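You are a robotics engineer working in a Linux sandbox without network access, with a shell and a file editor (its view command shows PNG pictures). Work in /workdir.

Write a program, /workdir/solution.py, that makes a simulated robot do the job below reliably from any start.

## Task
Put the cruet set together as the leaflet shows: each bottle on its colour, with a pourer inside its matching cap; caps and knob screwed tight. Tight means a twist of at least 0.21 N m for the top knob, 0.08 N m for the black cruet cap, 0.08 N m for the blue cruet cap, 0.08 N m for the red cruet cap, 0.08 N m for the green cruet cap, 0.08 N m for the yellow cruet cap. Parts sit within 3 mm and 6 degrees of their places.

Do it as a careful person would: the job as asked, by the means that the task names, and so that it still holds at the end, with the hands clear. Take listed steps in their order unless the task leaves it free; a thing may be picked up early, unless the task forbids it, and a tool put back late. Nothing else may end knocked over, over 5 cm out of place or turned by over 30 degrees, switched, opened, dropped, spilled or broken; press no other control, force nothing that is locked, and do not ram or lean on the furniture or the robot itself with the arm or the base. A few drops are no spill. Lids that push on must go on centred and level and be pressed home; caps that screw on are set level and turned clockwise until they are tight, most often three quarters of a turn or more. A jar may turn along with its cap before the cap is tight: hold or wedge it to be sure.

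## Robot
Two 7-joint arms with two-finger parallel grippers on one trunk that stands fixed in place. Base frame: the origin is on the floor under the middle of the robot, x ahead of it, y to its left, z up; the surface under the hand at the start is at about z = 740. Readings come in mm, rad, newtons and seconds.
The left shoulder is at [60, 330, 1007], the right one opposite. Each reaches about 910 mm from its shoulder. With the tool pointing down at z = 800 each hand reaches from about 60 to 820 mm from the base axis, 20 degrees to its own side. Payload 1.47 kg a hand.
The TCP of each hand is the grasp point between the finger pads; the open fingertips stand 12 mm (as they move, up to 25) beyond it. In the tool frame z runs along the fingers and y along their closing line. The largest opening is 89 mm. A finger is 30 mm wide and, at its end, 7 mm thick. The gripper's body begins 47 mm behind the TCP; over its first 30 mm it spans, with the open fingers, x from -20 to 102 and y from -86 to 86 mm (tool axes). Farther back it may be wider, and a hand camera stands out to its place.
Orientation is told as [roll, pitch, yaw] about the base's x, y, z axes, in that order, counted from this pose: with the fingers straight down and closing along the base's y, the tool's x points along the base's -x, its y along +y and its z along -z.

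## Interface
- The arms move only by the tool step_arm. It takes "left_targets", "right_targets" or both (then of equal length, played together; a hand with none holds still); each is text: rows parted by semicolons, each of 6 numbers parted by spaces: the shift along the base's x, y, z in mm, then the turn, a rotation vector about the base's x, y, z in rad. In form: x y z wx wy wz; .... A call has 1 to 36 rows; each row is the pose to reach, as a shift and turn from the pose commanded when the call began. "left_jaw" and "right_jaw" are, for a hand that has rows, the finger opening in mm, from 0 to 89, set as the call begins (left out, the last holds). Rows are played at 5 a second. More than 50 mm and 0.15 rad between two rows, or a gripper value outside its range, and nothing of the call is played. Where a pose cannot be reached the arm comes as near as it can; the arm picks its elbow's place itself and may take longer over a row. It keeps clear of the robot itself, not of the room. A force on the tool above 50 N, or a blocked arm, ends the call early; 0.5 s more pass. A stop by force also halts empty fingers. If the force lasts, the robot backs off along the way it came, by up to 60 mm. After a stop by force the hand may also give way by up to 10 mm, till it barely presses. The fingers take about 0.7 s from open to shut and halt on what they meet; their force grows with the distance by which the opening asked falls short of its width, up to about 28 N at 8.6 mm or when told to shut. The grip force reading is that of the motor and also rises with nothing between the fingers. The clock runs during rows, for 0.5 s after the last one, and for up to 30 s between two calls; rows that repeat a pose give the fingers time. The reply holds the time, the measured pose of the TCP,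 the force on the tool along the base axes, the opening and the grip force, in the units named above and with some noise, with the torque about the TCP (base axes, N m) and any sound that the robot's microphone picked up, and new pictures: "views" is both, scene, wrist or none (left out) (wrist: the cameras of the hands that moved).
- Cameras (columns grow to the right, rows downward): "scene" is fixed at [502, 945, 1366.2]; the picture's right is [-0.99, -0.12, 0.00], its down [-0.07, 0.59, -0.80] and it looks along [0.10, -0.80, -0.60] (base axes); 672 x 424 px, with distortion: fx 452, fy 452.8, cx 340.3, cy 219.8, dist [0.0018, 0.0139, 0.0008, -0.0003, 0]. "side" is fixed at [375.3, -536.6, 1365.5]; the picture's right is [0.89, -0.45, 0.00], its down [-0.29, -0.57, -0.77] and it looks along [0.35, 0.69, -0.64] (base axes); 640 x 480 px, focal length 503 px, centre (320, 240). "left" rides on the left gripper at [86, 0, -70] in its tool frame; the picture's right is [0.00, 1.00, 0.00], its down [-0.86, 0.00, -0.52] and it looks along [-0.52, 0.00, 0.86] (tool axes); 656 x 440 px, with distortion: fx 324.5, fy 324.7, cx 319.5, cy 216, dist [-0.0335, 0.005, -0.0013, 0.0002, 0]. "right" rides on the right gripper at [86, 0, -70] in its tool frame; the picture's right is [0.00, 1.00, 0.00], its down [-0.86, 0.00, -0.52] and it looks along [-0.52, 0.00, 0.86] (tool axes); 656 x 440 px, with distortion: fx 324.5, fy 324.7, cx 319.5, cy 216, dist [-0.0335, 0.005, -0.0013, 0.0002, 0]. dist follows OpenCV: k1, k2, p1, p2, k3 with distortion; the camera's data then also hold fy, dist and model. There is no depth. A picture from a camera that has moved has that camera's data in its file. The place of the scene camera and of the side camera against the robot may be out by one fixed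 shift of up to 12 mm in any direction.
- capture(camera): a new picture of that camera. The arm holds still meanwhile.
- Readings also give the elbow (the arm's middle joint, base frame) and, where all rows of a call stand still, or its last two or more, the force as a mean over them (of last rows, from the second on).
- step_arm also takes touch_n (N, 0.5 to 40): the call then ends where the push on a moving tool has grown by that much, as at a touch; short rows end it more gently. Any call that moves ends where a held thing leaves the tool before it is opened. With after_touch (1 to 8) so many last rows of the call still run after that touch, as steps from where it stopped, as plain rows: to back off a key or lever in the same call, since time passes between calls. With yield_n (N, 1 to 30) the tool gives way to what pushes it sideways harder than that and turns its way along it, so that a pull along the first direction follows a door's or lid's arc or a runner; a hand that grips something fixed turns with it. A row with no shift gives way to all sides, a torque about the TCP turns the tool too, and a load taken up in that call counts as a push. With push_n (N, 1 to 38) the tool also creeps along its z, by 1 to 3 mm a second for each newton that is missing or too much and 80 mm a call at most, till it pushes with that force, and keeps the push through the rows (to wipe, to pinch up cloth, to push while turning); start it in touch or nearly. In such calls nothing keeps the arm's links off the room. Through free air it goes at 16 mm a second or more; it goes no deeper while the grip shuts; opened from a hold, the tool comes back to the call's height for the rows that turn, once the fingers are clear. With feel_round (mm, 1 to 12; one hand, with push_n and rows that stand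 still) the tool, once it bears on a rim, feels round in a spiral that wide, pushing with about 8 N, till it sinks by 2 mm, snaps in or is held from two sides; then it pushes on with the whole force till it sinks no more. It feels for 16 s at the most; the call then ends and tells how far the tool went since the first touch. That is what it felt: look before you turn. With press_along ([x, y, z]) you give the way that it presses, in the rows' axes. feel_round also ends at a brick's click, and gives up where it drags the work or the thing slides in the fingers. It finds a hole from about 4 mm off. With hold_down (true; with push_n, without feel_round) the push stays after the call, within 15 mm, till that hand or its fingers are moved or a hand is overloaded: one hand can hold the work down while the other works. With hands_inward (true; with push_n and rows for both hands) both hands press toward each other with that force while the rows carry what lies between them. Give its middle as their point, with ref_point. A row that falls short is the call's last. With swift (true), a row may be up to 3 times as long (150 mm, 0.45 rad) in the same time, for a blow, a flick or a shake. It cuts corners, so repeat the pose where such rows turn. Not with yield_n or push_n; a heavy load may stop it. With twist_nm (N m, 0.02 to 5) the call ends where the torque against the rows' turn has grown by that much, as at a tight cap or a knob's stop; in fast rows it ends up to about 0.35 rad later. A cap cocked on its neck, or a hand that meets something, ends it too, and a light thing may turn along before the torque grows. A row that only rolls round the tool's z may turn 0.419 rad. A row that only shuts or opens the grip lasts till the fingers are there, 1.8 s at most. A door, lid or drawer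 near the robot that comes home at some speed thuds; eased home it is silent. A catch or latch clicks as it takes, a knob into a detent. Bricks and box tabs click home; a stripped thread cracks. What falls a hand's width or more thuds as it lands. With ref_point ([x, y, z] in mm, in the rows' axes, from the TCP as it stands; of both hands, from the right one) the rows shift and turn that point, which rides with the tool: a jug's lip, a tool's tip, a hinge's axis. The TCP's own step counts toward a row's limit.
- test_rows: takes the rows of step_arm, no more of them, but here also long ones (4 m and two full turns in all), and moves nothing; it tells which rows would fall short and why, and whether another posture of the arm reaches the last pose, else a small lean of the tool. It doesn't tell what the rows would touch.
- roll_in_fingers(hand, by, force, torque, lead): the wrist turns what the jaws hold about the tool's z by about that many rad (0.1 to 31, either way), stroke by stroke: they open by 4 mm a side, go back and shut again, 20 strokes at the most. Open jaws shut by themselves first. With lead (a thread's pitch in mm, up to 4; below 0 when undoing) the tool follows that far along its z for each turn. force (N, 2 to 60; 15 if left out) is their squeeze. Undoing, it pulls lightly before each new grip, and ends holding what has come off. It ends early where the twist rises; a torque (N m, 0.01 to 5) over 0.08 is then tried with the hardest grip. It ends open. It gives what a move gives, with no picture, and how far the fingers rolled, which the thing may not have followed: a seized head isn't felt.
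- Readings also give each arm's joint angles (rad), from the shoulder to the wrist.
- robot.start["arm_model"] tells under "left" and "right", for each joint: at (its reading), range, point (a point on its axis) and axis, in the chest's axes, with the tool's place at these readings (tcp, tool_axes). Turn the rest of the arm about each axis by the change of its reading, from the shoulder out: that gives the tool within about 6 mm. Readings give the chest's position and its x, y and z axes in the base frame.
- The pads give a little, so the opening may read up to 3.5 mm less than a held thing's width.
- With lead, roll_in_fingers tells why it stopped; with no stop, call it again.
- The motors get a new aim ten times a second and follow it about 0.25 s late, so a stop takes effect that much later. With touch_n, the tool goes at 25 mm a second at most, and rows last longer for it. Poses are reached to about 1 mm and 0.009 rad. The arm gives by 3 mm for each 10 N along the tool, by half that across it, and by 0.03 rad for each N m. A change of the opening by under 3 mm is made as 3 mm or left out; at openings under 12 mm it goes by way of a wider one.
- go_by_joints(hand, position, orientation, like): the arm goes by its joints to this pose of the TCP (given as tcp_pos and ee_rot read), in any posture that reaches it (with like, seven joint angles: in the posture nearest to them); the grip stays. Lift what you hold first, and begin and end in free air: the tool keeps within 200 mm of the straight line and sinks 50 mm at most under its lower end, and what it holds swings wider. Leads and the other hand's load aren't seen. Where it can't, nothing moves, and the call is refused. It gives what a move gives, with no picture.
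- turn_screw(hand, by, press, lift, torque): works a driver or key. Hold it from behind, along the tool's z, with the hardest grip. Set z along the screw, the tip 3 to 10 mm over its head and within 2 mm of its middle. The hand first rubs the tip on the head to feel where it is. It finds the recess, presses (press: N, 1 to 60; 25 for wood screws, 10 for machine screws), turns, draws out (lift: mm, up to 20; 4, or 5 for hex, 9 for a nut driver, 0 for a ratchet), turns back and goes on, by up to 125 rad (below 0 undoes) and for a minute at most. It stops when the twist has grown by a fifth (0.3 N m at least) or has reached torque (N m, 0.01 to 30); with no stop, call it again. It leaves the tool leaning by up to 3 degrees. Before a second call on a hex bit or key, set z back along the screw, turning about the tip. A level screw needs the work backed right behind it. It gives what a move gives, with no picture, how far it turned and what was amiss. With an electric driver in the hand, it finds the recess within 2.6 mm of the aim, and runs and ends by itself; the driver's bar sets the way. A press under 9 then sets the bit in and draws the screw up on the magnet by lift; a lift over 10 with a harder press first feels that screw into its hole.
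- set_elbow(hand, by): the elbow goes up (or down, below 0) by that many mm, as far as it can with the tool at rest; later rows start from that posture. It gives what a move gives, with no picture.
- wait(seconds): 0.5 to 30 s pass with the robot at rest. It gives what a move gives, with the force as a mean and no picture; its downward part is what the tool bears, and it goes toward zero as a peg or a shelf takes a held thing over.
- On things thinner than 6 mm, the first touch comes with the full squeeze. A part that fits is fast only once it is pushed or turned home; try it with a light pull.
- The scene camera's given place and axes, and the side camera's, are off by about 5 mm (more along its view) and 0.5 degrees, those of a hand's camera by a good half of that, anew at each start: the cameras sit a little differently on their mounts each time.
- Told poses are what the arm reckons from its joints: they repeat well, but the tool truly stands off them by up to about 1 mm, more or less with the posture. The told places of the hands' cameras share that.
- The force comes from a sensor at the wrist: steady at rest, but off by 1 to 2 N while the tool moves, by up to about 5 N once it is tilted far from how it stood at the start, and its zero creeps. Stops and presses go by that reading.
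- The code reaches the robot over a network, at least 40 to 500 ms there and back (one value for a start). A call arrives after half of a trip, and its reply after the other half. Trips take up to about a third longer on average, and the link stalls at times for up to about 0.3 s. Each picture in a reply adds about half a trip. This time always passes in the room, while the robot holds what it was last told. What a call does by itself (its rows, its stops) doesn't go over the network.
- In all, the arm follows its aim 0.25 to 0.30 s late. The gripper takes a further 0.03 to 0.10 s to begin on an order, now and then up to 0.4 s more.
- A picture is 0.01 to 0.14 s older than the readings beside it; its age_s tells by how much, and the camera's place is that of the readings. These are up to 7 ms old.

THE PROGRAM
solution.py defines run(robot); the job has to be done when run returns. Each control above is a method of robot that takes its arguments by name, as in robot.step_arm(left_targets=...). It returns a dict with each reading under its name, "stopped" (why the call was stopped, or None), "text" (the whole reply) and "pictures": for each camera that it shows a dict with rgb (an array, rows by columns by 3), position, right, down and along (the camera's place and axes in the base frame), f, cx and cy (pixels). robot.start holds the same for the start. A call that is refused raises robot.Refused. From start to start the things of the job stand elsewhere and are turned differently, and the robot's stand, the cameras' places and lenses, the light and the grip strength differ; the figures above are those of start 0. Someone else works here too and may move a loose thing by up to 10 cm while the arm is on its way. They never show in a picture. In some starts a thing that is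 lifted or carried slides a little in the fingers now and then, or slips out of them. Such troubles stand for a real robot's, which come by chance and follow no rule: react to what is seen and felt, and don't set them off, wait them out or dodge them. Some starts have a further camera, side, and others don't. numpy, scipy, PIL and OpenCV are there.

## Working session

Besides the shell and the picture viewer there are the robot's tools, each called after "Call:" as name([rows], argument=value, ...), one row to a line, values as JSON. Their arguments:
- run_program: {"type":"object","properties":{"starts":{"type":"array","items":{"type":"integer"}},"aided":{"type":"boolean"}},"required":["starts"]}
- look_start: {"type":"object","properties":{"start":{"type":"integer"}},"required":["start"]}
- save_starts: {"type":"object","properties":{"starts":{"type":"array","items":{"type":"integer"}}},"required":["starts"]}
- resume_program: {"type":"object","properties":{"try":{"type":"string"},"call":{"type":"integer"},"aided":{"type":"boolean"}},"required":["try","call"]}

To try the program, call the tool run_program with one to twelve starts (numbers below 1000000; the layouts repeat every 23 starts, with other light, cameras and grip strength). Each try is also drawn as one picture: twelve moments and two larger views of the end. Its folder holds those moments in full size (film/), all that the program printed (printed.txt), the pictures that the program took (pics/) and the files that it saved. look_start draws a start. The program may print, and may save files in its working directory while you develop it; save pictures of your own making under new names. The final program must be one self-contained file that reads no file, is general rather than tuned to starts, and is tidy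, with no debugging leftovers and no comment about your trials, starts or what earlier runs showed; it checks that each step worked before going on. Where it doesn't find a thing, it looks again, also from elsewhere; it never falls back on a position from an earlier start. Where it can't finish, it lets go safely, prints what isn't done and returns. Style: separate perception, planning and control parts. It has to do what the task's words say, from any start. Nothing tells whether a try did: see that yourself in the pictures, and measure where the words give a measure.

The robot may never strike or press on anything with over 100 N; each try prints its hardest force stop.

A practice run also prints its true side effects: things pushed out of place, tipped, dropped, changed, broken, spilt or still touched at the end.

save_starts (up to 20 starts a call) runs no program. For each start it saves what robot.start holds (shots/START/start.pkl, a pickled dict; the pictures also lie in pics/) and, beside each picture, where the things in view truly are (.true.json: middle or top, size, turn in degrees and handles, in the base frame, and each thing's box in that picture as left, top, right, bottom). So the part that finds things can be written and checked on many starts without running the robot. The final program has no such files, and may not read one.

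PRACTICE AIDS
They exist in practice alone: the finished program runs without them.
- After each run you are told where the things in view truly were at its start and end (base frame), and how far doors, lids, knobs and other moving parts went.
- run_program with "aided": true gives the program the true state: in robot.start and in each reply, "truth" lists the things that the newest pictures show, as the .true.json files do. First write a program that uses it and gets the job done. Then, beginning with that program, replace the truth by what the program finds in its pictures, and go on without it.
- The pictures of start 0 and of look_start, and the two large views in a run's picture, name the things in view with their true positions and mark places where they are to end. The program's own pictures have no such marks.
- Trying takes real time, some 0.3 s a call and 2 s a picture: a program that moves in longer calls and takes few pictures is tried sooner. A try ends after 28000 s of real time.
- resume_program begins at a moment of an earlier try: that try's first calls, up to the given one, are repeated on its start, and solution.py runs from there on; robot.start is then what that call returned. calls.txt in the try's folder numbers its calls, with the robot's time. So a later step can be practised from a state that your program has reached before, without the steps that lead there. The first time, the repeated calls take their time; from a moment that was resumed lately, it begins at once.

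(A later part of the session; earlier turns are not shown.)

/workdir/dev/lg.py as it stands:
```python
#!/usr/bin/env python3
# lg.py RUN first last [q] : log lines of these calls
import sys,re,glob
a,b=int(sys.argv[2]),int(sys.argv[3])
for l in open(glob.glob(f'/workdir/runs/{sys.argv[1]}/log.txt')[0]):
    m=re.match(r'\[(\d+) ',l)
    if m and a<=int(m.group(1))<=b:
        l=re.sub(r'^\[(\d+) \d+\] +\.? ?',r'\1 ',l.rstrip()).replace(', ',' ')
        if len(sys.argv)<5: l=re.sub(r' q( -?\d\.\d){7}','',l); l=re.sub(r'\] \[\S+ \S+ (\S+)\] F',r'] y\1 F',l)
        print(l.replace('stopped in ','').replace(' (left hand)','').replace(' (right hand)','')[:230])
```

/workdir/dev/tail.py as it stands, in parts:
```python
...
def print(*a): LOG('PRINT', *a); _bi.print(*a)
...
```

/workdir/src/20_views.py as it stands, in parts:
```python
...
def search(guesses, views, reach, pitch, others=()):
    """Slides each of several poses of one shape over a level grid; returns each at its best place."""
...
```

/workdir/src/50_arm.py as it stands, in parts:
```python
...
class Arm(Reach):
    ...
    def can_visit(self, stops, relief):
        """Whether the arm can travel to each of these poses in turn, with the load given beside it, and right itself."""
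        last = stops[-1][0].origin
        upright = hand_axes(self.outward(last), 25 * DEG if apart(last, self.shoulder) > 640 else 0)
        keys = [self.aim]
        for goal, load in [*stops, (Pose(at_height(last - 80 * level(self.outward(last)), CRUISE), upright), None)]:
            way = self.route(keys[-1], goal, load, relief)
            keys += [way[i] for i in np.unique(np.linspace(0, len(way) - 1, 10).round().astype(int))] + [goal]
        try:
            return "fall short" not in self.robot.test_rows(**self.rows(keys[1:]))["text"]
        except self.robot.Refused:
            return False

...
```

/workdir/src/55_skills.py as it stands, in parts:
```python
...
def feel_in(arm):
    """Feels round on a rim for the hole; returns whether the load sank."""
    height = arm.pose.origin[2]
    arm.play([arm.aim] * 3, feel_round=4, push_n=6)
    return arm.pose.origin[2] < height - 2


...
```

```bash
cd /workdir; cat > dev/sm.py <<'E'
#!/usr/bin/env python3
# sm.py RUN [from] : one line per step
import sys,re,glob
for f in sorted(glob.glob(f'/workdir/runs/{sys.argv[1]}/log.txt')):
    a=int(sys.argv[2]) if len(sys.argv)>2 else 0; out='\n'+f.split('/')[-2]; last=''
    for l in open(f):
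        m=re.match(r'\[(\d+) \d+\] +(\S+) ?(.*)',l)
        if not m: out+='\n'+l.rstrip()[:150]; continue
        n,k,r=int(m[1]),m[2],m[3]
        if n<a: continue
        nums=lambda s:[float(x) for x in re.findall(r'-?\d+\.?\d*(?:e[-+]\d+)?',s)]
        if k=='====': out+=f'\n{n} {r[:22]}:'
        elif k=='INSPECT':
            x,y=(nums(s) for s in r.split('->'))
            out+=' I(none)' if not y else ' I(%.0f t%d %.2f)'%(((x[0]-y[0])**2+(x[1]-y[1])**2)**.5,y[3],y[5])
        elif k=='GRASP': out+=' '+r[0].upper()+('' if 'final' in r else 'hop')
        elif k=='INHAND': x=nums(r); out+=' H(%.1f %.1f t%.1f %.2f)'%(x[0],x[2],x[4],x[6])
        elif k=='NECK': x=nums(r); out+=' N(%.1f %.1f %.2f)'%tuple(x)
        elif k=='CHECK': x=nums(r); out+=' C(%.1f %.1f %.1f %.2f)'%(*x[:3],x[4])
        elif k=='GUARD': out+=' G'+r.split()[0]
        elif k=='BORNE': out+=' B%.3f P%.1f'%tuple(nums(r))
        elif k=='PRINT': out+=f' !!{n} '+r[:90]
        elif k=='SURVEY': out+=' S%d/%d'%tuple(nums(r)[7:5:-1])
        elif k=='REFUSED': out+=f' REFUSED{n}'
        elif k=='.' and 'feel_round' in r: out+=f' FEEL{n}'
        elif k=='.' and 'heard' in r: out+=f' {n}'+re.search('heard[^\']*',r)[0][6:]
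        elif k=='.' and 'fall short' in r: out+=' x'
        elif k=='END': out+=' END '+l[1:l.index(']')]+' '+r
    print(out)
E
chmod +x dev/sm.py; dev/sm.py '020*'
```

```text
020_start23 S19/19
56 FIT short sleeve: I(0 t0 0.76) L H(-0.6 -0.1 t-1.1 0.51) C(0.1 0.5 0.1 0.48)
77 FIT guard: I(0 t0 0.84) L H(-0.3 0.6 t0.6 0.62) C(-0.2 0.5 0.6 0.84) G-0.5
99 FIT long sleeve: I(1 t0 0.74) L H(-0.1 -0.8 t-1.1 0.61) C(-0.0 0.0 0.4 0.53)
119 FIT knob: I(1 t1 0.57) L H(-0.1 0.2 t0.8 0.49) C(-0.1 -0.1 5.7 0.70)
148 TIGHTEN knob: B0.320 P-1.0 G-0.5
205 FIT blue bottle: I(1 t0 0.78) L H(-0.1 0.2 t-0.0 0.67) C(0.0 -0.1 0.6 0.72)
225 FIT red bottle: I(1 t0 0.72) Rhop I(1 t0 0.71) L H(0.4 -0.1 t0.3 0.61) C(1.0 0.4 0.4 0.72)
261 FIT green bottle: I(0 t0 0.75) Rhop I(0 t0 0.71) L H(0.3 -0.1 t0.1 0.68) C(0.2 -0.0 0.2 0.70)
297 FIT yellow bottle: I(1 t0 0.78) L H(0.2 -0.1 t0.1 0.62) C(0.0 -0.1 0.4 0.72)
318 FIT black bottle: I(0 t0 0.80) Lhop I(0 t0 0.69) L H(-0.3 -0.0 t-0.2 0.61) C(-0.3 -0.6 0.1 0.72)
352 FIT pourer: I(0 t0 0.51) L H(-0.4 1.2 t0.9 0.61) N(-0.2 -0.1 0.74) C(-0.1 0.1 0.3 0.54)
371 FIT pourer: I(1 t0 0.52) L H(-1.0 1.3 t0.3 0.58) N(0.9 0.4 0.66) C(0.8 0.5 -0.1 0.55)
391 FIT pourer: I(1 t1 0.47) Rhop I(1 t1 0.60) L H(-0.4 1.3 t1.1 0.61) N(0.4 0.1 0.70) C(-0.2 -0.0 -0.3 0.55)
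426 FIT pourer: I(1 t1 0.58) Rhop I(1 t1 0.61) L H(-0.1 0.9 t0.5 0.54) N(-0.1 -0.2 0.69) C(-0.2 0.2 0.6 0.52)
461 FIT pourer: I(1 t73 0.40) Rhop I(1 t73 0.36) x x Rhop I(1 t72 0.37) x x Rhop I(1 t73 0.35) x Rhop I(0 t73 0.37) x x Rhop I(0 t72 0.39) x x Rhop I(1 t73 0.38) x x Rhop I(0 t73 0.40) x x Rhop !!603 the pourer could not be stood up S6/6
631 FIT pourer: I(1 t73 0.41) Lhop I(0 t73 0.40) Lhop I(1 t73 0.37) x x Rhop I(0 t73 0.35) x Rhop I(1 t73 0.38) x x Rhop I(1 t72 0.36) x x Rhop I(0 t72 0.38) x Rhop I(1 t72 0.38) x x Rhop !!770 the pourer could not be stood up S6/6
798 FIT pourer: I(0 t73 0.40) Lhop I(1 t72 0.33) x x Rhop I(0 t72 0.36) x x Rhop I(0 t73 0.39) x x Rhop I(1 t73 0.37) x Rhop I(0 t74 0.39) x Rhop I(1 t73 0.35) x x Rhop I(1 t72 0.34) x x Rhop !!939 the pourer could not be stood up S6/6
967 FIT pourer: I(0 t73 0.40) Lhop I(0 t73 0.39) Lhop I(1 t72 0.37) x x Rhop I(0 t73 0.41) x x Rhop I(0 t73 0.39) x x Rhop I(1 t73 0.39) x x Rhop I(1 t73 0.39) x x Rhop I(0 t72 0.40) x Rhop !!1107 the pourer could not be stood up S6/6
1135 FIT pourer: I(0 t73 0.43) Lhop I(0 t73 0.42) Lhop I(1 t73 0.42) Lhop I(0 t73 0.40) Lhop I(1 t72 0.38) x x Rhop I(1 t74 0.36) x Rhop I(0 t73 0.37) x Rhop I(0 t73 0.36) x Rhop !!1269 the pourer could not be stood up S6/6 END 1300 2791 cpu 482

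020_start5 S19/19
56 FIT short sleeve: I(0 t0 0.80) L H(-0.8 0.0 t-0.0 0.48) C(0.0 0.6 0.1 0.56)
77 FIT guard: I(0 t0 0.91) L H(-0.5 0.1 t0.9 0.75) C(-0.2 0.1 -2.5 0.68) G-3.3 G-0.4
107 FIT long sleeve: I(0 t0 0.81) L H(0.0 -0.6 t-1.0 0.63) FEEL124 C(-0.6 0.1 1.4 0.60)
129 FIT knob: I(0 t1 0.74) L H(2.5 0.8 t3.3 0.16) FEEL145 H(3.3 1.1 t5.9 0.25) !!147 the stand is not where it was
    goal = self.aim_at_seat(step)
  File "solution.py", line 1764, in aim_at_seat
    self.see_stand([view], [held])
    ~~~~~~~~~~~~~~^^^^^^^^^^^^^^^^
  File "solution.py", line 1677, in see_stand
    raise Setback("the stand is not where it was")
<run_path>.Setback: the stand is not where it was

During handling of the above exception, another exception occurred:

Traceback (most recent call last):
  File "solution.py", line 1994, in run
    try: _run(robot)
         ~~~~^^^^^^^
  File "solution.py", line 1926, in run
    Job(robot).run()
    ~~~~~~~~~~~~~~^^
  File "solution.py", line 1920, in run
    self.clear_hands()
    ~~~~~~~~~~~~~~~~^^
  File "solution.py", line 1892, in clear_hands
    self.put_aside(arm)
    ~~~~~~~~~~~~~~^^^^^
  File "solution.py", line 1887, in put_aside
    set_down(arm, ways[0][1] if ways else arm.load.pose, relief)
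    ~~~~~~~~^^^^^^^^^^^^^^^^^^^^^^^^^^^^^^^^^^^^^^^^^^^^^^^^^^^^
  File "solution.py", line 1516, in set_down
    arm.travel(pose, relief)
    ~~~~~~~~~~^^^^^^^^^^^^^^
  File "solution.py", line 1445, in travel
    self.play(rise + way[1:] + way[-1:], jaw=opening)
    ~~~~~~~~~^^^^^^^^^^^^^^^^^^^^^^^^^^^^^^^^^^^^^^^^
  File "solution.py", line 1424, in play
    raise Setback(f"{self.side} arm: {trouble}")
<run_path>.Setback: left arm: stopped in row 8 (left hand): the force on the tool passed its limit at 79 N (the readings are from after the stop); the
 END 148 321 cpu 36

020_start7 S19/19
56 FIT short sleeve: I(1 t0 0.73) L H(-0.6 -0.0 t-1.3 0.50) C(0.1 -0.8 0.1 0.41)
77 FIT guard: I(1 t0 0.86) L H(-0.4 -0.1 t0.7 0.71) C(-0.2 0.3 0.9 0.87) G-0.7
99 FIT long sleeve: I(1 t0 0.82) L H(-0.3 -0.5 t-0.7 0.60) C(0.1 -0.4 0.6 0.54)
119 FIT knob: I(1 t1 0.66) L H(-1.0 1.4 t1.6 0.52) C(-0.1 -0.3 6.2 0.77)
148 TIGHTEN knob: B0.310 P-0.8 G-0.8
208 FIT blue bottle: I(1 t0 0.79) L H(0.2 -0.5 t0.1 0.68) FEEL224 C(1.2 0.8 0.9 0.77)
229 FIT red bottle: I(1 t0 0.79) Lhop I(1 t0 0.72) L H(-0.4 0.4 t0.1 0.67) C(-0.2 -0.9 0.5 0.76)
263 FIT green bottle: I(1 t0 0.82) L H(0.8 0.4 t0.2 0.69) C(1.1 0.4 0.5 0.73)
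283 FIT yellow bottle: I(1 t0 0.82) L H(0.8 -0.2 t0.2 0.71) FEEL300 C(0.3 0.7 1.6 0.75)
305 FIT black bottle: I(1 t0 0.75) Rhop I(0 t0 0.71) L H(-0.6 -0.5 t-0.5 0.67) C(-0.8 0.4 0.3 0.71)
342 FIT pourer: I(1 t0 0.56) L H(-0.6 0.4 t1.0 0.58) N(1.2 1.0 0.77) C(0.7 0.8 -1.5 0.49)
361 FIT pourer: I(1 t1 0.63) L H(-0.8 0.9 t0.6 0.57) N(-0.1 -0.8 0.77) C(-0.1 -0.8 -0.1 0.63)
380 FIT pourer: I(1 t1 0.62) Rhop I(1 t1 0.61) L H(-0.5 1.1 t1.0 0.55) N(1.1 0.7 0.74) C(0.8 0.7 -0.7 0.62)
415 FIT pourer: I(0 t0 0.68) Rhop I(1 t1 0.59) L H(-0.5 1.0 t0.5 0.51) N(-0.0 0.7 0.75) C(0.7 0.5 2.0 0.55)
450 FIT pourer: I(0 t1 0.65) Rhop I(2 t1 0.60) L H(-0.5 0.2 t0.7 0.53) N(-0.9 0.3 0.68) C(0.4 0.1 4.1 0.56)
485 FIT blue cap: I(34 t90 0.75) x x x Lhop I(0 t91 0.80) Rhop I(1 t1 0.81) L H(0.0 0.3 t2.6 0.58) N(0.9 0.7 0.58) C(1.3 0.9 0.6 0.76)
556 FIT red cap: I(1 t0 0.81) L H(0.3 -0.1 t0.4 0.56) N(-0.0 -0.8 0.57) C(0.8 -1.5 0.5 0.75)
590 FIT green cap: I(1 t1 0.83) Rhop I(1 t0 0.78) L H(0.3 -0.1 t2.1 0.59) N(1.1 0.7 0.60) C(1.4 0.6 1.6 0.73)
640 FIT yellow cap: I(0 t1 0.84) Rhop I(1 t0 0.83) L H(-0.3 0.3 t1.3 0.61) N(-0.2 1.0 0.57) C(0.6 0.6 1.5 0.76)
690 FIT black cap: I(1 t1 0.63) Rhop I(1 t1 0.71) L H(-0.6 1.7 t0.5 0.63) N(-1.3 0.8 0.60) C(-0.1 0.8 1.6 0.72)
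742 TIGHTEN red cap 0.6313: !!750 the stand is not where it was S0/0
780 TIGHTEN red cap 0.4269:
788 TIGHTEN red cap 0.1145:
796 TIGHTEN red cap 0.0672: B0.180 P-0.9
818 TIGHTEN green cap 1.32:
826 TIGHTEN green cap 0.16:
834 TIGHTEN green cap 0.09: B0.170 P-0.9
853 TIGHTEN yellow cap 1.3:
861 TIGHTEN yellow cap 0.1:
869 TIGHTEN yellow cap 0.1:
877 TIGHTEN yellow cap 0.1:
885 TIGHTEN yellow cap 0.1:
893 TIGHTEN yellow cap 0.1:
901 TIGHTEN yellow cap 0.1:
909 TIGHTEN yellow cap 0.1:
917 TIGHTEN yellow cap 0.1:
925 TIGHTEN yellow cap 0.1:
933 TIGHTEN yellow cap 0.1:
941 TIGHTEN yellow cap 0.1:
949 TIGHTEN yellow cap 0.1:
957 TIGHTEN yellow cap 0.1:
965 TIGHTEN yellow cap 0.1:
973 TIGHTEN yellow cap 0.1:
981 TIGHTEN yellow cap 0.1:
989 TIGHTEN yellow cap 0.1:
997 TIGHTEN yellow cap 0.1:
1005 TIGHTEN yellow cap 0.1:
1013 TIGHTEN yellow cap 0.1:
1021 TIGHTEN yellow cap 0.1:
1029 TIGHTEN yellow cap 0.1:
1037 TIGHTEN yellow cap 0.1:
1045 TIGHTEN yellow cap 0.1:
1053 TIGHTEN yellow cap 0.1:
1061 TIGHTEN yellow cap 0.1:
1069 TIGHTEN yellow cap 0.0: B0.150 P-0.9
1088 TIGHTEN black cap 1.34:
1096 TIGHTEN black cap 0.16:
1104 TIGHTEN black cap 0.11:
1112 TIGHTEN black cap 0.06: B0.150 P-0.9
1131 TIGHTEN blue cap 1.320:
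1139 TIGHTEN blue cap 0.216:
1147 TIGHTEN blue cap 0.116:
1155 TIGHTEN blue cap 0.103:
1163 TIGHTEN blue cap 0.102:
1171 TIGHTEN blue cap 0.102:
1179 TIGHTEN blue cap 0.100:
1187 TIGHTEN blue cap 0.091: B0.210 P-0.8 END 1208 2443 cpu 129
```

```bash
cd /workdir; dev/lg.py 020_start5 120 148 | cut -c1-200
```

```text
120 l 5  [400.6 250.4 975.6] y2.958 F [0.2 0.2 0.0] T [-0.03 0.03 0.01] w 17.9
121 l 6 touch_n=4 [400.0 250.2 967.2] y2.958 F [0.3 0.1 0.0] T [-0.02 0.05 0.01] w 17.9
122 l 36 touch_n=3 [399.9 249.9 920.1] y2.958 F [0.1 0.0 0.1] T [0.0 0.02 0.0] w 17.9
123 l 32 touch_n=3 [399.6 250.1 897.8] y2.958 F [0.0 0.0 0.1] T [0.03 0.07 0.01] w 17.9 ['row 19: TOUCH']
124 l 3 feel_round=4 push_n=6 [391.7 245.6 881.2] y2.957 F [5.3 -0.3 5.2] T [0.02 -0.04 -0.01] w 17.9 ['the left tool went since the first touch: [-7.8 -4.6 -2.0]']
125 l 17 touch_n=3 [391.2 245.5 881.4] y2.958 F [2.1 -0.1 0.3] T [-0.03 -0.03 0.0] w 17.9 ['row 2: TOUCH']
126 l 1 jaw=25.9 [389.5 247.0 881.4] y2.958 F [0.5 -0.1 0.0] T [0.01 0.08 0.01] w 26.0
127 l 2  [389.2 247.0 929.5] y2.958 F [0.4 0.0 0.2] T [-0.01 0.08 0.0] w 26.0
128 l 4 jaw=89 [362.9 259.9 945.0] y2.906 F [0.5 -0.1 0.0] T [0.02 0.09 0.0] w 88.8
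129 view 34
129 STAND stand(391.6,245.7,740.0 t0 h-23.4 s0.76) stand(391.7,245.7,740.0 t0 h-23.3 s0.81)
129 CHECK long sleeve [-0.6  0.1  1.4] -0.0 deg 0.60
129 TRUTH long sleeve [390.0 245.0 845.0] -138.0 0 [812.0 878.0]
129 ==== FIT knob
130 l 8 jaw=89 [454.1 396.8 946.0] y2.562 F [0.6 0.2 0.3] T [-0.03 0.08 0.01] w 88.8
131 l 4 touch_n=4 [454.0 396.2 845.8] y2.562 F [0.5 0.0 0.2] T [0.0 0.08 0.01] w 88.8
132 view 35
133 l 8 jaw=89 [480.8 419.2 846.1] y-2.883 F [0.8 -0.2 -0.3] T [0.03 0.11 0.0] w 88.8
134 view 36
134 INSPECT knob(510.3,425.6,750.0 t0 h0.0 s0.69) -> knob(510.2,425.5,750.2 t1 h-0.1 s0.74)
134 TRUTH top knob [510.0 425.0 763.0] 90.0 0 [750.0 776.0]
135 test every row is in reach
135 GRASP left 7.3 43.9 [510.  425.5 782.5   0.3   0.   -0. ] final
136 l 4 jaw=43.9 [508.9 426.0 816.2] y-2.876 F [0.3 0.1 0.2] T [-0.01 0.05 0.0] w 44.5
137 l 6 touch_n=4 [508.8 425.5 783.0] y-2.876 F [0.3 0.2 -0.1] T [-0.03 0.05 0.01] w 44.5
138 l 1 jaw=0 [508.8 425.5 783.1] y-2.885 F [0.1 0.0 0.1] T [0.01 0.04 0.01] w 31.6
139 l 4  [508.7 425.8 808.0] y-2.885 F [0.2 -0.4 -0.2] T [0.06 0.03 0.01] w 31.6
140 l 12  [346.3 260.2 938.1] y2.836 F [0.4 0.1 -0.1] T [-0.01 0.07 0.01] w 31.1
141 view 37
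141 INHAND knob [2.5 0.  0.8] [-0.   3.3  0. ] 0.16 knob(347.2,259.9,905.1 t0 h-32.6 s0.74)
141 TRUTH top knob [347.0 259.0 911.0] 60.0 0 [898.0 924.0]
141 STAND stand(391.8,245.5,740.0 t0 h-23.3 s0.75) stand(391.9,245.5,740.0 t0 h-23.3 s0.83)
141 GOAL [390.9 245.7 911. ]
142 l 3  [390.3 246.0 937.2] y2.838 F [0.3 -0.2 -0.3] T [0.03 0.06 0.01] w 31.1
143 l 6 touch_n=4 [390.7 246.0 928.9] y2.838 F [0.5 -0.3 -0.2] T [0.04 0.08 0.01] w 31.1
144 l 12 touch_n=3 [389.7 246.2 925.4] y2.838 F [-1.4 1.9 1.4] T [-0.07 0.09 -0.01] w 31.1 ['row 4: TOUCH']
145 l 3 feel_round=4 push_n=6 [382.8 251.7 927.5] y2.887 F [6.0 -2.9 6.3] T [-0.05 -0.03 0.04] w 31.1 ['the left tool went since the first touch: [-7.3 5.4 1.8]']
146 l 5  [336.4 266.5 933.9] y2.887 F [0.9 -0.2 -5.7] T [0.03 0.16 0.01] w 31.1
147 view 38
147 INHAND knob [ 3.3 -0.   1.1] [ 0.   5.9 -0. ] 0.25 knob(337.3,266.4,900.9 t0 h-29.7 s0.74)
147 TRUTH top knob [338.0 266.0 907.0] 64.0 1 [893.0 920.0]
147 PRINT the stand is not where it was
148 l 13  [345.5 109.4 864.6] y2.487 F [-0.6 -0.1 -3.2] T [-0.03 0.01 -0.02] w 25.5 ['stops so far: 1 the hardest at 79 N' 'row 8: the force on the tool passed its limit at 79 N (the readings are from
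148 File "solution.py" line 1778 in fit
148 END cpu 36
```

```bash
cd /workdir && dev/lg.py 020_start23 484 506 | grep 'test\|GRASP\|INSPECT' | cut -c1-230; dev/lg.py 020_start7 742 750 | cut -c1-150; dev/lg.py 020_start7 780 830 | cut -c1-150
```

```text
485 INSPECT pourer(392.7,-12.0,746.6 t73 h140.0 s0.40) -> pourer(392.7,-12.9,746.9 t73 h138.6 s0.36)
486 test right hand would fall short: row 14 15 16 17 18 19 (row 14: joint 7 at its end (1 is at the shoulder); short by 1.0 mm and 0.628 rad; another posture of the arm reaches the last pose)
487 test right hand would fall short: row 10 11 12 13 14 15 16 (row 10: joint 7 at its end (1 is at the shoulder); short by 2.0 mm and 0.838 rad; another posture of the arm reaches the last pose)
488 test every row is in reach
488 GRASP right 7.3 33 [384.2  -5.4 766.4   2.4   0.   -0. ] [384.3  -4.9 766.3   2.4  -0.   -0. ]
503 INSPECT pourer(393.8,-12.3,746.8 t73 h140.0 s0.36) -> pourer(393.7,-12.8,747.0 t72 h139.7 s0.37)
504 test right hand would fall short: row 14 15 16 17 18 19 (row 14: joint 7 at its end (1 is at the shoulder); short by 1.0 mm and 0.681 rad; another posture of the arm reaches the last pose)
505 test right hand would fall short: row 10 11 12 13 14 15 16 (row 10: joint 7 at its end (1 is at the shoulder); short by 1.0 mm and 0.873 rad; another posture of the arm reaches the last pose)
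506 test every row is in reach
506 GRASP right 7.3 33 [385.1  -5.5 766.5   2.4   0.   -0. ] [384.2  -4.9 766.3   2.4  -0.   -0. ]
742 view 122
742 STAND stand(424.9,197.7,740.0 t0 h-120.9 s0.65) stand(424.9,197.5,740.0 t0 h-120.8 s0.67)
742 ==== TIGHTEN red cap 0.631382698127919
743 l 4 jaw=42 [425.4 196.9 943.0] y3.107 F [0.0 0.0 0.0] T [-0.03 0.0 0.01] w 42.6
744 l 6 touch_n=4 [425.1 197.4 910.1] y3.107 F [0.1 0.0 -0.2] T [-0.03 0.01 0.02] w 42.6
745 l 1 jaw=0 [425.0 197.0 910.3] y3.105 F [-0.2 -1.5 0.2] T [0.0 -0.01 0.0] w 31.9
746 l 8  [424.8 197.8 909.8] y2.491 F [0.0 0.2 -0.1] T [-0.07 0.04 0.25] w 31.5
747 l 1 jaw=42 [424.8 197.8 909.9] y2.482 F [0.3 -0.1 0.0] T [-0.02 0.05 0.02] w 42.6
748 l 2  [424.6 197.5 943.6] y2.482 F [0.0 0.3 -0.1] T [-0.07 0.0 0.01] w 42.6
749 l 4 jaw=89 [391.6 210.1 944.8] y2.791 F [0.0 0.0 0.1] T [-0.02 -0.01 0.02] w 88.9
750 view 123
750 PRINT the stand is not where it was
780 view 136
780 STAND stand(424.4,199.1,740.0 t0 h-132.6 s0.67) stand(424.3,198.8,740.0 t0 h-132.5 s0.69)
780 ==== TIGHTEN red cap 0.426942710587206
781 l 3 jaw=42 [424.4 198.5 943.0] y3.006 F [-0.2 -0.1 0.1] T [-0.01 -0.03 0.01] w 42.6
782 l 6 touch_n=4 [424.4 198.6 910.7] y3.006 F [0.3 -0.1 -0.3] T [-0.02 0.05 0.01] w 42.6
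783 l 1 jaw=0 [424.4 198.3 910.8] y3.014 F [0.1 -0.2 0.0] T [-0.03 0.02 -0.03] w 31.5
784 l 6  [424.7 198.9 910.5] y2.595 F [0.3 -0.7 -0.2] T [-0.03 -0.02 0.32] w 31.5
785 l 1 jaw=42 [424.7 198.9 910.5] y2.585 F [0.1 0.0 -0.2] T [-0.02 0.01 0.02] w 41.4
786 l 2  [423.9 199.0 943.4] y2.587 F [0.1 0.0 -0.2] T [-0.03 0.01 0.01] w 41.4
787 l 3 jaw=89 [391.9 211.0 944.4] y2.793 F [0.1 0.1 -0.2] T [-0.03 0.01 0.01] w 88.9
788 view 137
788 STAND stand(424.6,199.4,740.0 t0 h-150.6 s0.63) stand(424.6,199.3,740.0 t0 h-150.4 s0.68)
788 ==== TIGHTEN red cap 0.11458533880399954
789 l 3 jaw=42 [424.9 199.0 943.5] y2.852 F [0.2 0.1 0.0] T [-0.04 0.03 0.02] w 41.4
790 l 6 touch_n=4 [424.5 199.2 910.7] y2.852 F [0.3 -0.1 -0.2] T [-0.01 0.03 0.02] w 41.4
791 l 1 jaw=0 [424.8 199.0 910.4] y2.852 F [-1.1 -1.1 0.7] T [0.01 0.01 0.02] w 31.2
792 l 3  [424.8 200.1 910.2] y2.749 F [-0.5 2.0 0.4] T [-0.12 0.02 0.3] w 31.2
793 l 1 jaw=42 [424.9 199.4 910.2] y2.744 F [-0.1 0.2 -0.1] T [-0.05 -0.01 0.02] w 42.2
794 l 2  [424.1 199.8 943.6] y2.746 F [0.2 0.1 -0.6] T [-0.05 0.02 0.02] w 42.2
795 l 3 jaw=89 [391.2 211.6 945.2] y2.796 F [0.2 0.0 -0.2] T [-0.03 0.02 0.02] w 88.9
796 view 138
796 STAND stand(424.6,200.4,740.0 t0 h-153.3 s0.63) stand(424.5,200.3,740.0 t0 h-153.1 s0.67)
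796 ==== TIGHTEN red cap 0.06722644116216756
797 l 12  [329.1 520.7 950.0] y-2.527 F [0.0 0.1 -0.2] T [-0.04 -0.01 0.01] w 88.9
798 r 22 jaw=60 [440.7 59.0 944.6] y-1.515 F [0.8 -0.1 0.4] T [-0.03 -0.01 0.11] w 60.0
799 r 9 touch_n=4 [440.9 59.2 818.6] y-1.529 F [0.8 0.0 0.4] T [-0.04 -0.01 0.12] w 60.0
800 r 7 touch_n=4 [434.5 128.4 818.8] y-1.532 F [0.9 0.1 0.5] T [-0.05 -0.01 0.13] w 60.0
801 r 1 jaw=0 [434.4 128.3 819.0] y-1.524 F [0.8 0.0 0.5] T [-0.05 -0.01 0.13] w 40.3
802 l 15 jaw=42 [435.7 122.9 945.0] y-1.485 F [0.0 -0.1 -0.3] T [-0.01 -0.01 0.01] w 42.2
803 view 139
803 CAP [-0.  -1.4  0. ] 0.7727964583092094
804 l 8  [433.8 141.8 945.2] y-0.697 F [0.1 -0.3 -0.1] T [0.02 0.0 0.02] w 42.2
805 l 7 touch_n=4 [433.4 141.3 884.8] y-0.697 F [0.1 -0.1 0.0] T [-0.01 0.0 0.02] w 42.2
806 l 2  [433.5 141.3 885.0] y-0.697 F [0.1 -0.2 0.0] T [0.0 0.0 0.02] w 42.2
807 l 1 jaw=0 [433.5 141.3 885.0] y-0.697 F [0.0 -0.2 0.1] T [0.01 -0.01 0.02] w 30.8
808 l 1  [433.6 141.2 885.0] y-0.697 F [-1.6 0.7 4.5] T [0.04 0.08 0.01] w 30.8
809 l 5  [433.7 141.1 884.8] y-0.993 F [-1.1 -1.2 3.3] T [-0.08 0.0 0.2] w 30.4
810 l 1 jaw=38 [433.5 142.1 884.7] y-0.993 F [-0.3 0.0 -0.3] T [-0.01 -0.04 0.01] w 37.6
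811 l 2  [432.6 141.7 911.7] y-0.993 F [0.0 -0.1 -0.1] T [-0.01 -0.01 0.02] w 37.6
812 l 1 jaw=0 [432.7 141.6 911.9] y-0.993 F [0.1 -0.1 -0.1] T [0.0 0.0 0.02] w 0.0
813 l 16 touch_n=2 [433.4 141.7 897.6] y-0.993 F [0.0 -0.1 0.3] T [0.02 0.0 0.02] w 0.0 ['row 14: TOUCH']
814 l 2  [432.8 141.7 918.4] y-0.993 F [0.0 0.0 -0.4] T [-0.02 -0.01 0.01] w 0.0
814 BORNE 0.18000000000000002 PROUD -0.8999999998301291
815 r 1 jaw=60 [434.7 128.3 819.0] y-1.423 F [0.8 -0.2 0.3] T [-0.02 0.0 0.1] w 60.0
816 r 6  [440.4 58.3 818.9] y-1.421 F [0.8 0.0 0.5] T [-0.04 0.0 0.11] w 60.0
817 l 20 jaw=89 [391.5 211.8 945.0] y2.801 F [0.0 -0.1 -0.3] T [-0.01 0.0 0.01] w 88.9
818 view 140
818 STAND stand(424.6,200.3,740.0 t0 h-153.3 s0.62) stand(424.5,200.2,740.0 t0 h-153.2 s0.66)
818 ==== TIGHTEN green cap 1.3232659521758188
819 l 6 jaw=42 [424.6 200.6 943.0] y-2.819 F [0.1 0.1 -0.2] T [-0.05 0.01 0.01] w 41.4
820 l 6 touch_n=4 [424.3 200.2 910.6] y-2.821 F [0.0 -0.1 -0.1] T [0.0 0.0 0.01] w 41.4
821 l 1 jaw=0 [424.4 200.0 910.8] y-2.821 F [0.2 -1.0 0.0] T [-0.03 0.0 0.03] w 31.5
822 l 15  [424.6 200.4 910.6] y2.147 F [-0.2 0.0 -0.1] T [-0.01 -0.04 0.38] w 31.5
823 l 1 jaw=42 [424.6 200.4 910.6] y2.138 F [-0.1 0.2 -0.2] T [-0.05 -0.01 0.02] w 42.6
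824 l 2  [424.1 200.1 943.5] y2.138 F [-0.2 -0.2 -0.2] T [0.0 -0.03 0.02] w 42.6
825 l 6 jaw=89 [391.4 212.0 944.7] y2.801 F [0.1 0.1 0.1] T [-0.03 0.02 0.02] w 88.5
826 view 141
826 STAND stand(424.5,200.0,740.0 t0 h140.4 s0.61) stand(424.5,200.3,740.0 t0 h140.3 s0.64)
826 ==== TIGHTEN green cap 0.16229535944041548
827 l 3 jaw=42 [424.5 200.5 943.2] y2.883 F [0.0 -0.1 -0.3] T [-0.01 0.0 0.02] w 42.6
828 l 6 touch_n=4 [424.4 200.2 910.7] y2.882 F [-0.1 0.0 -0.2] T [-0.03 -0.01 0.02] w 42.6
829 l 1 jaw=0 [424.4 200.3 910.9] y2.882 F [-0.1 0.5 0.2] T [-0.06 -0.01 -0.01] w 31.5
830 l 3  [424.3 200.5 910.8] y2.735 F [0.0 -0.2 -0.3] T [-0.02 -0.01 0.47] w 31.2
```

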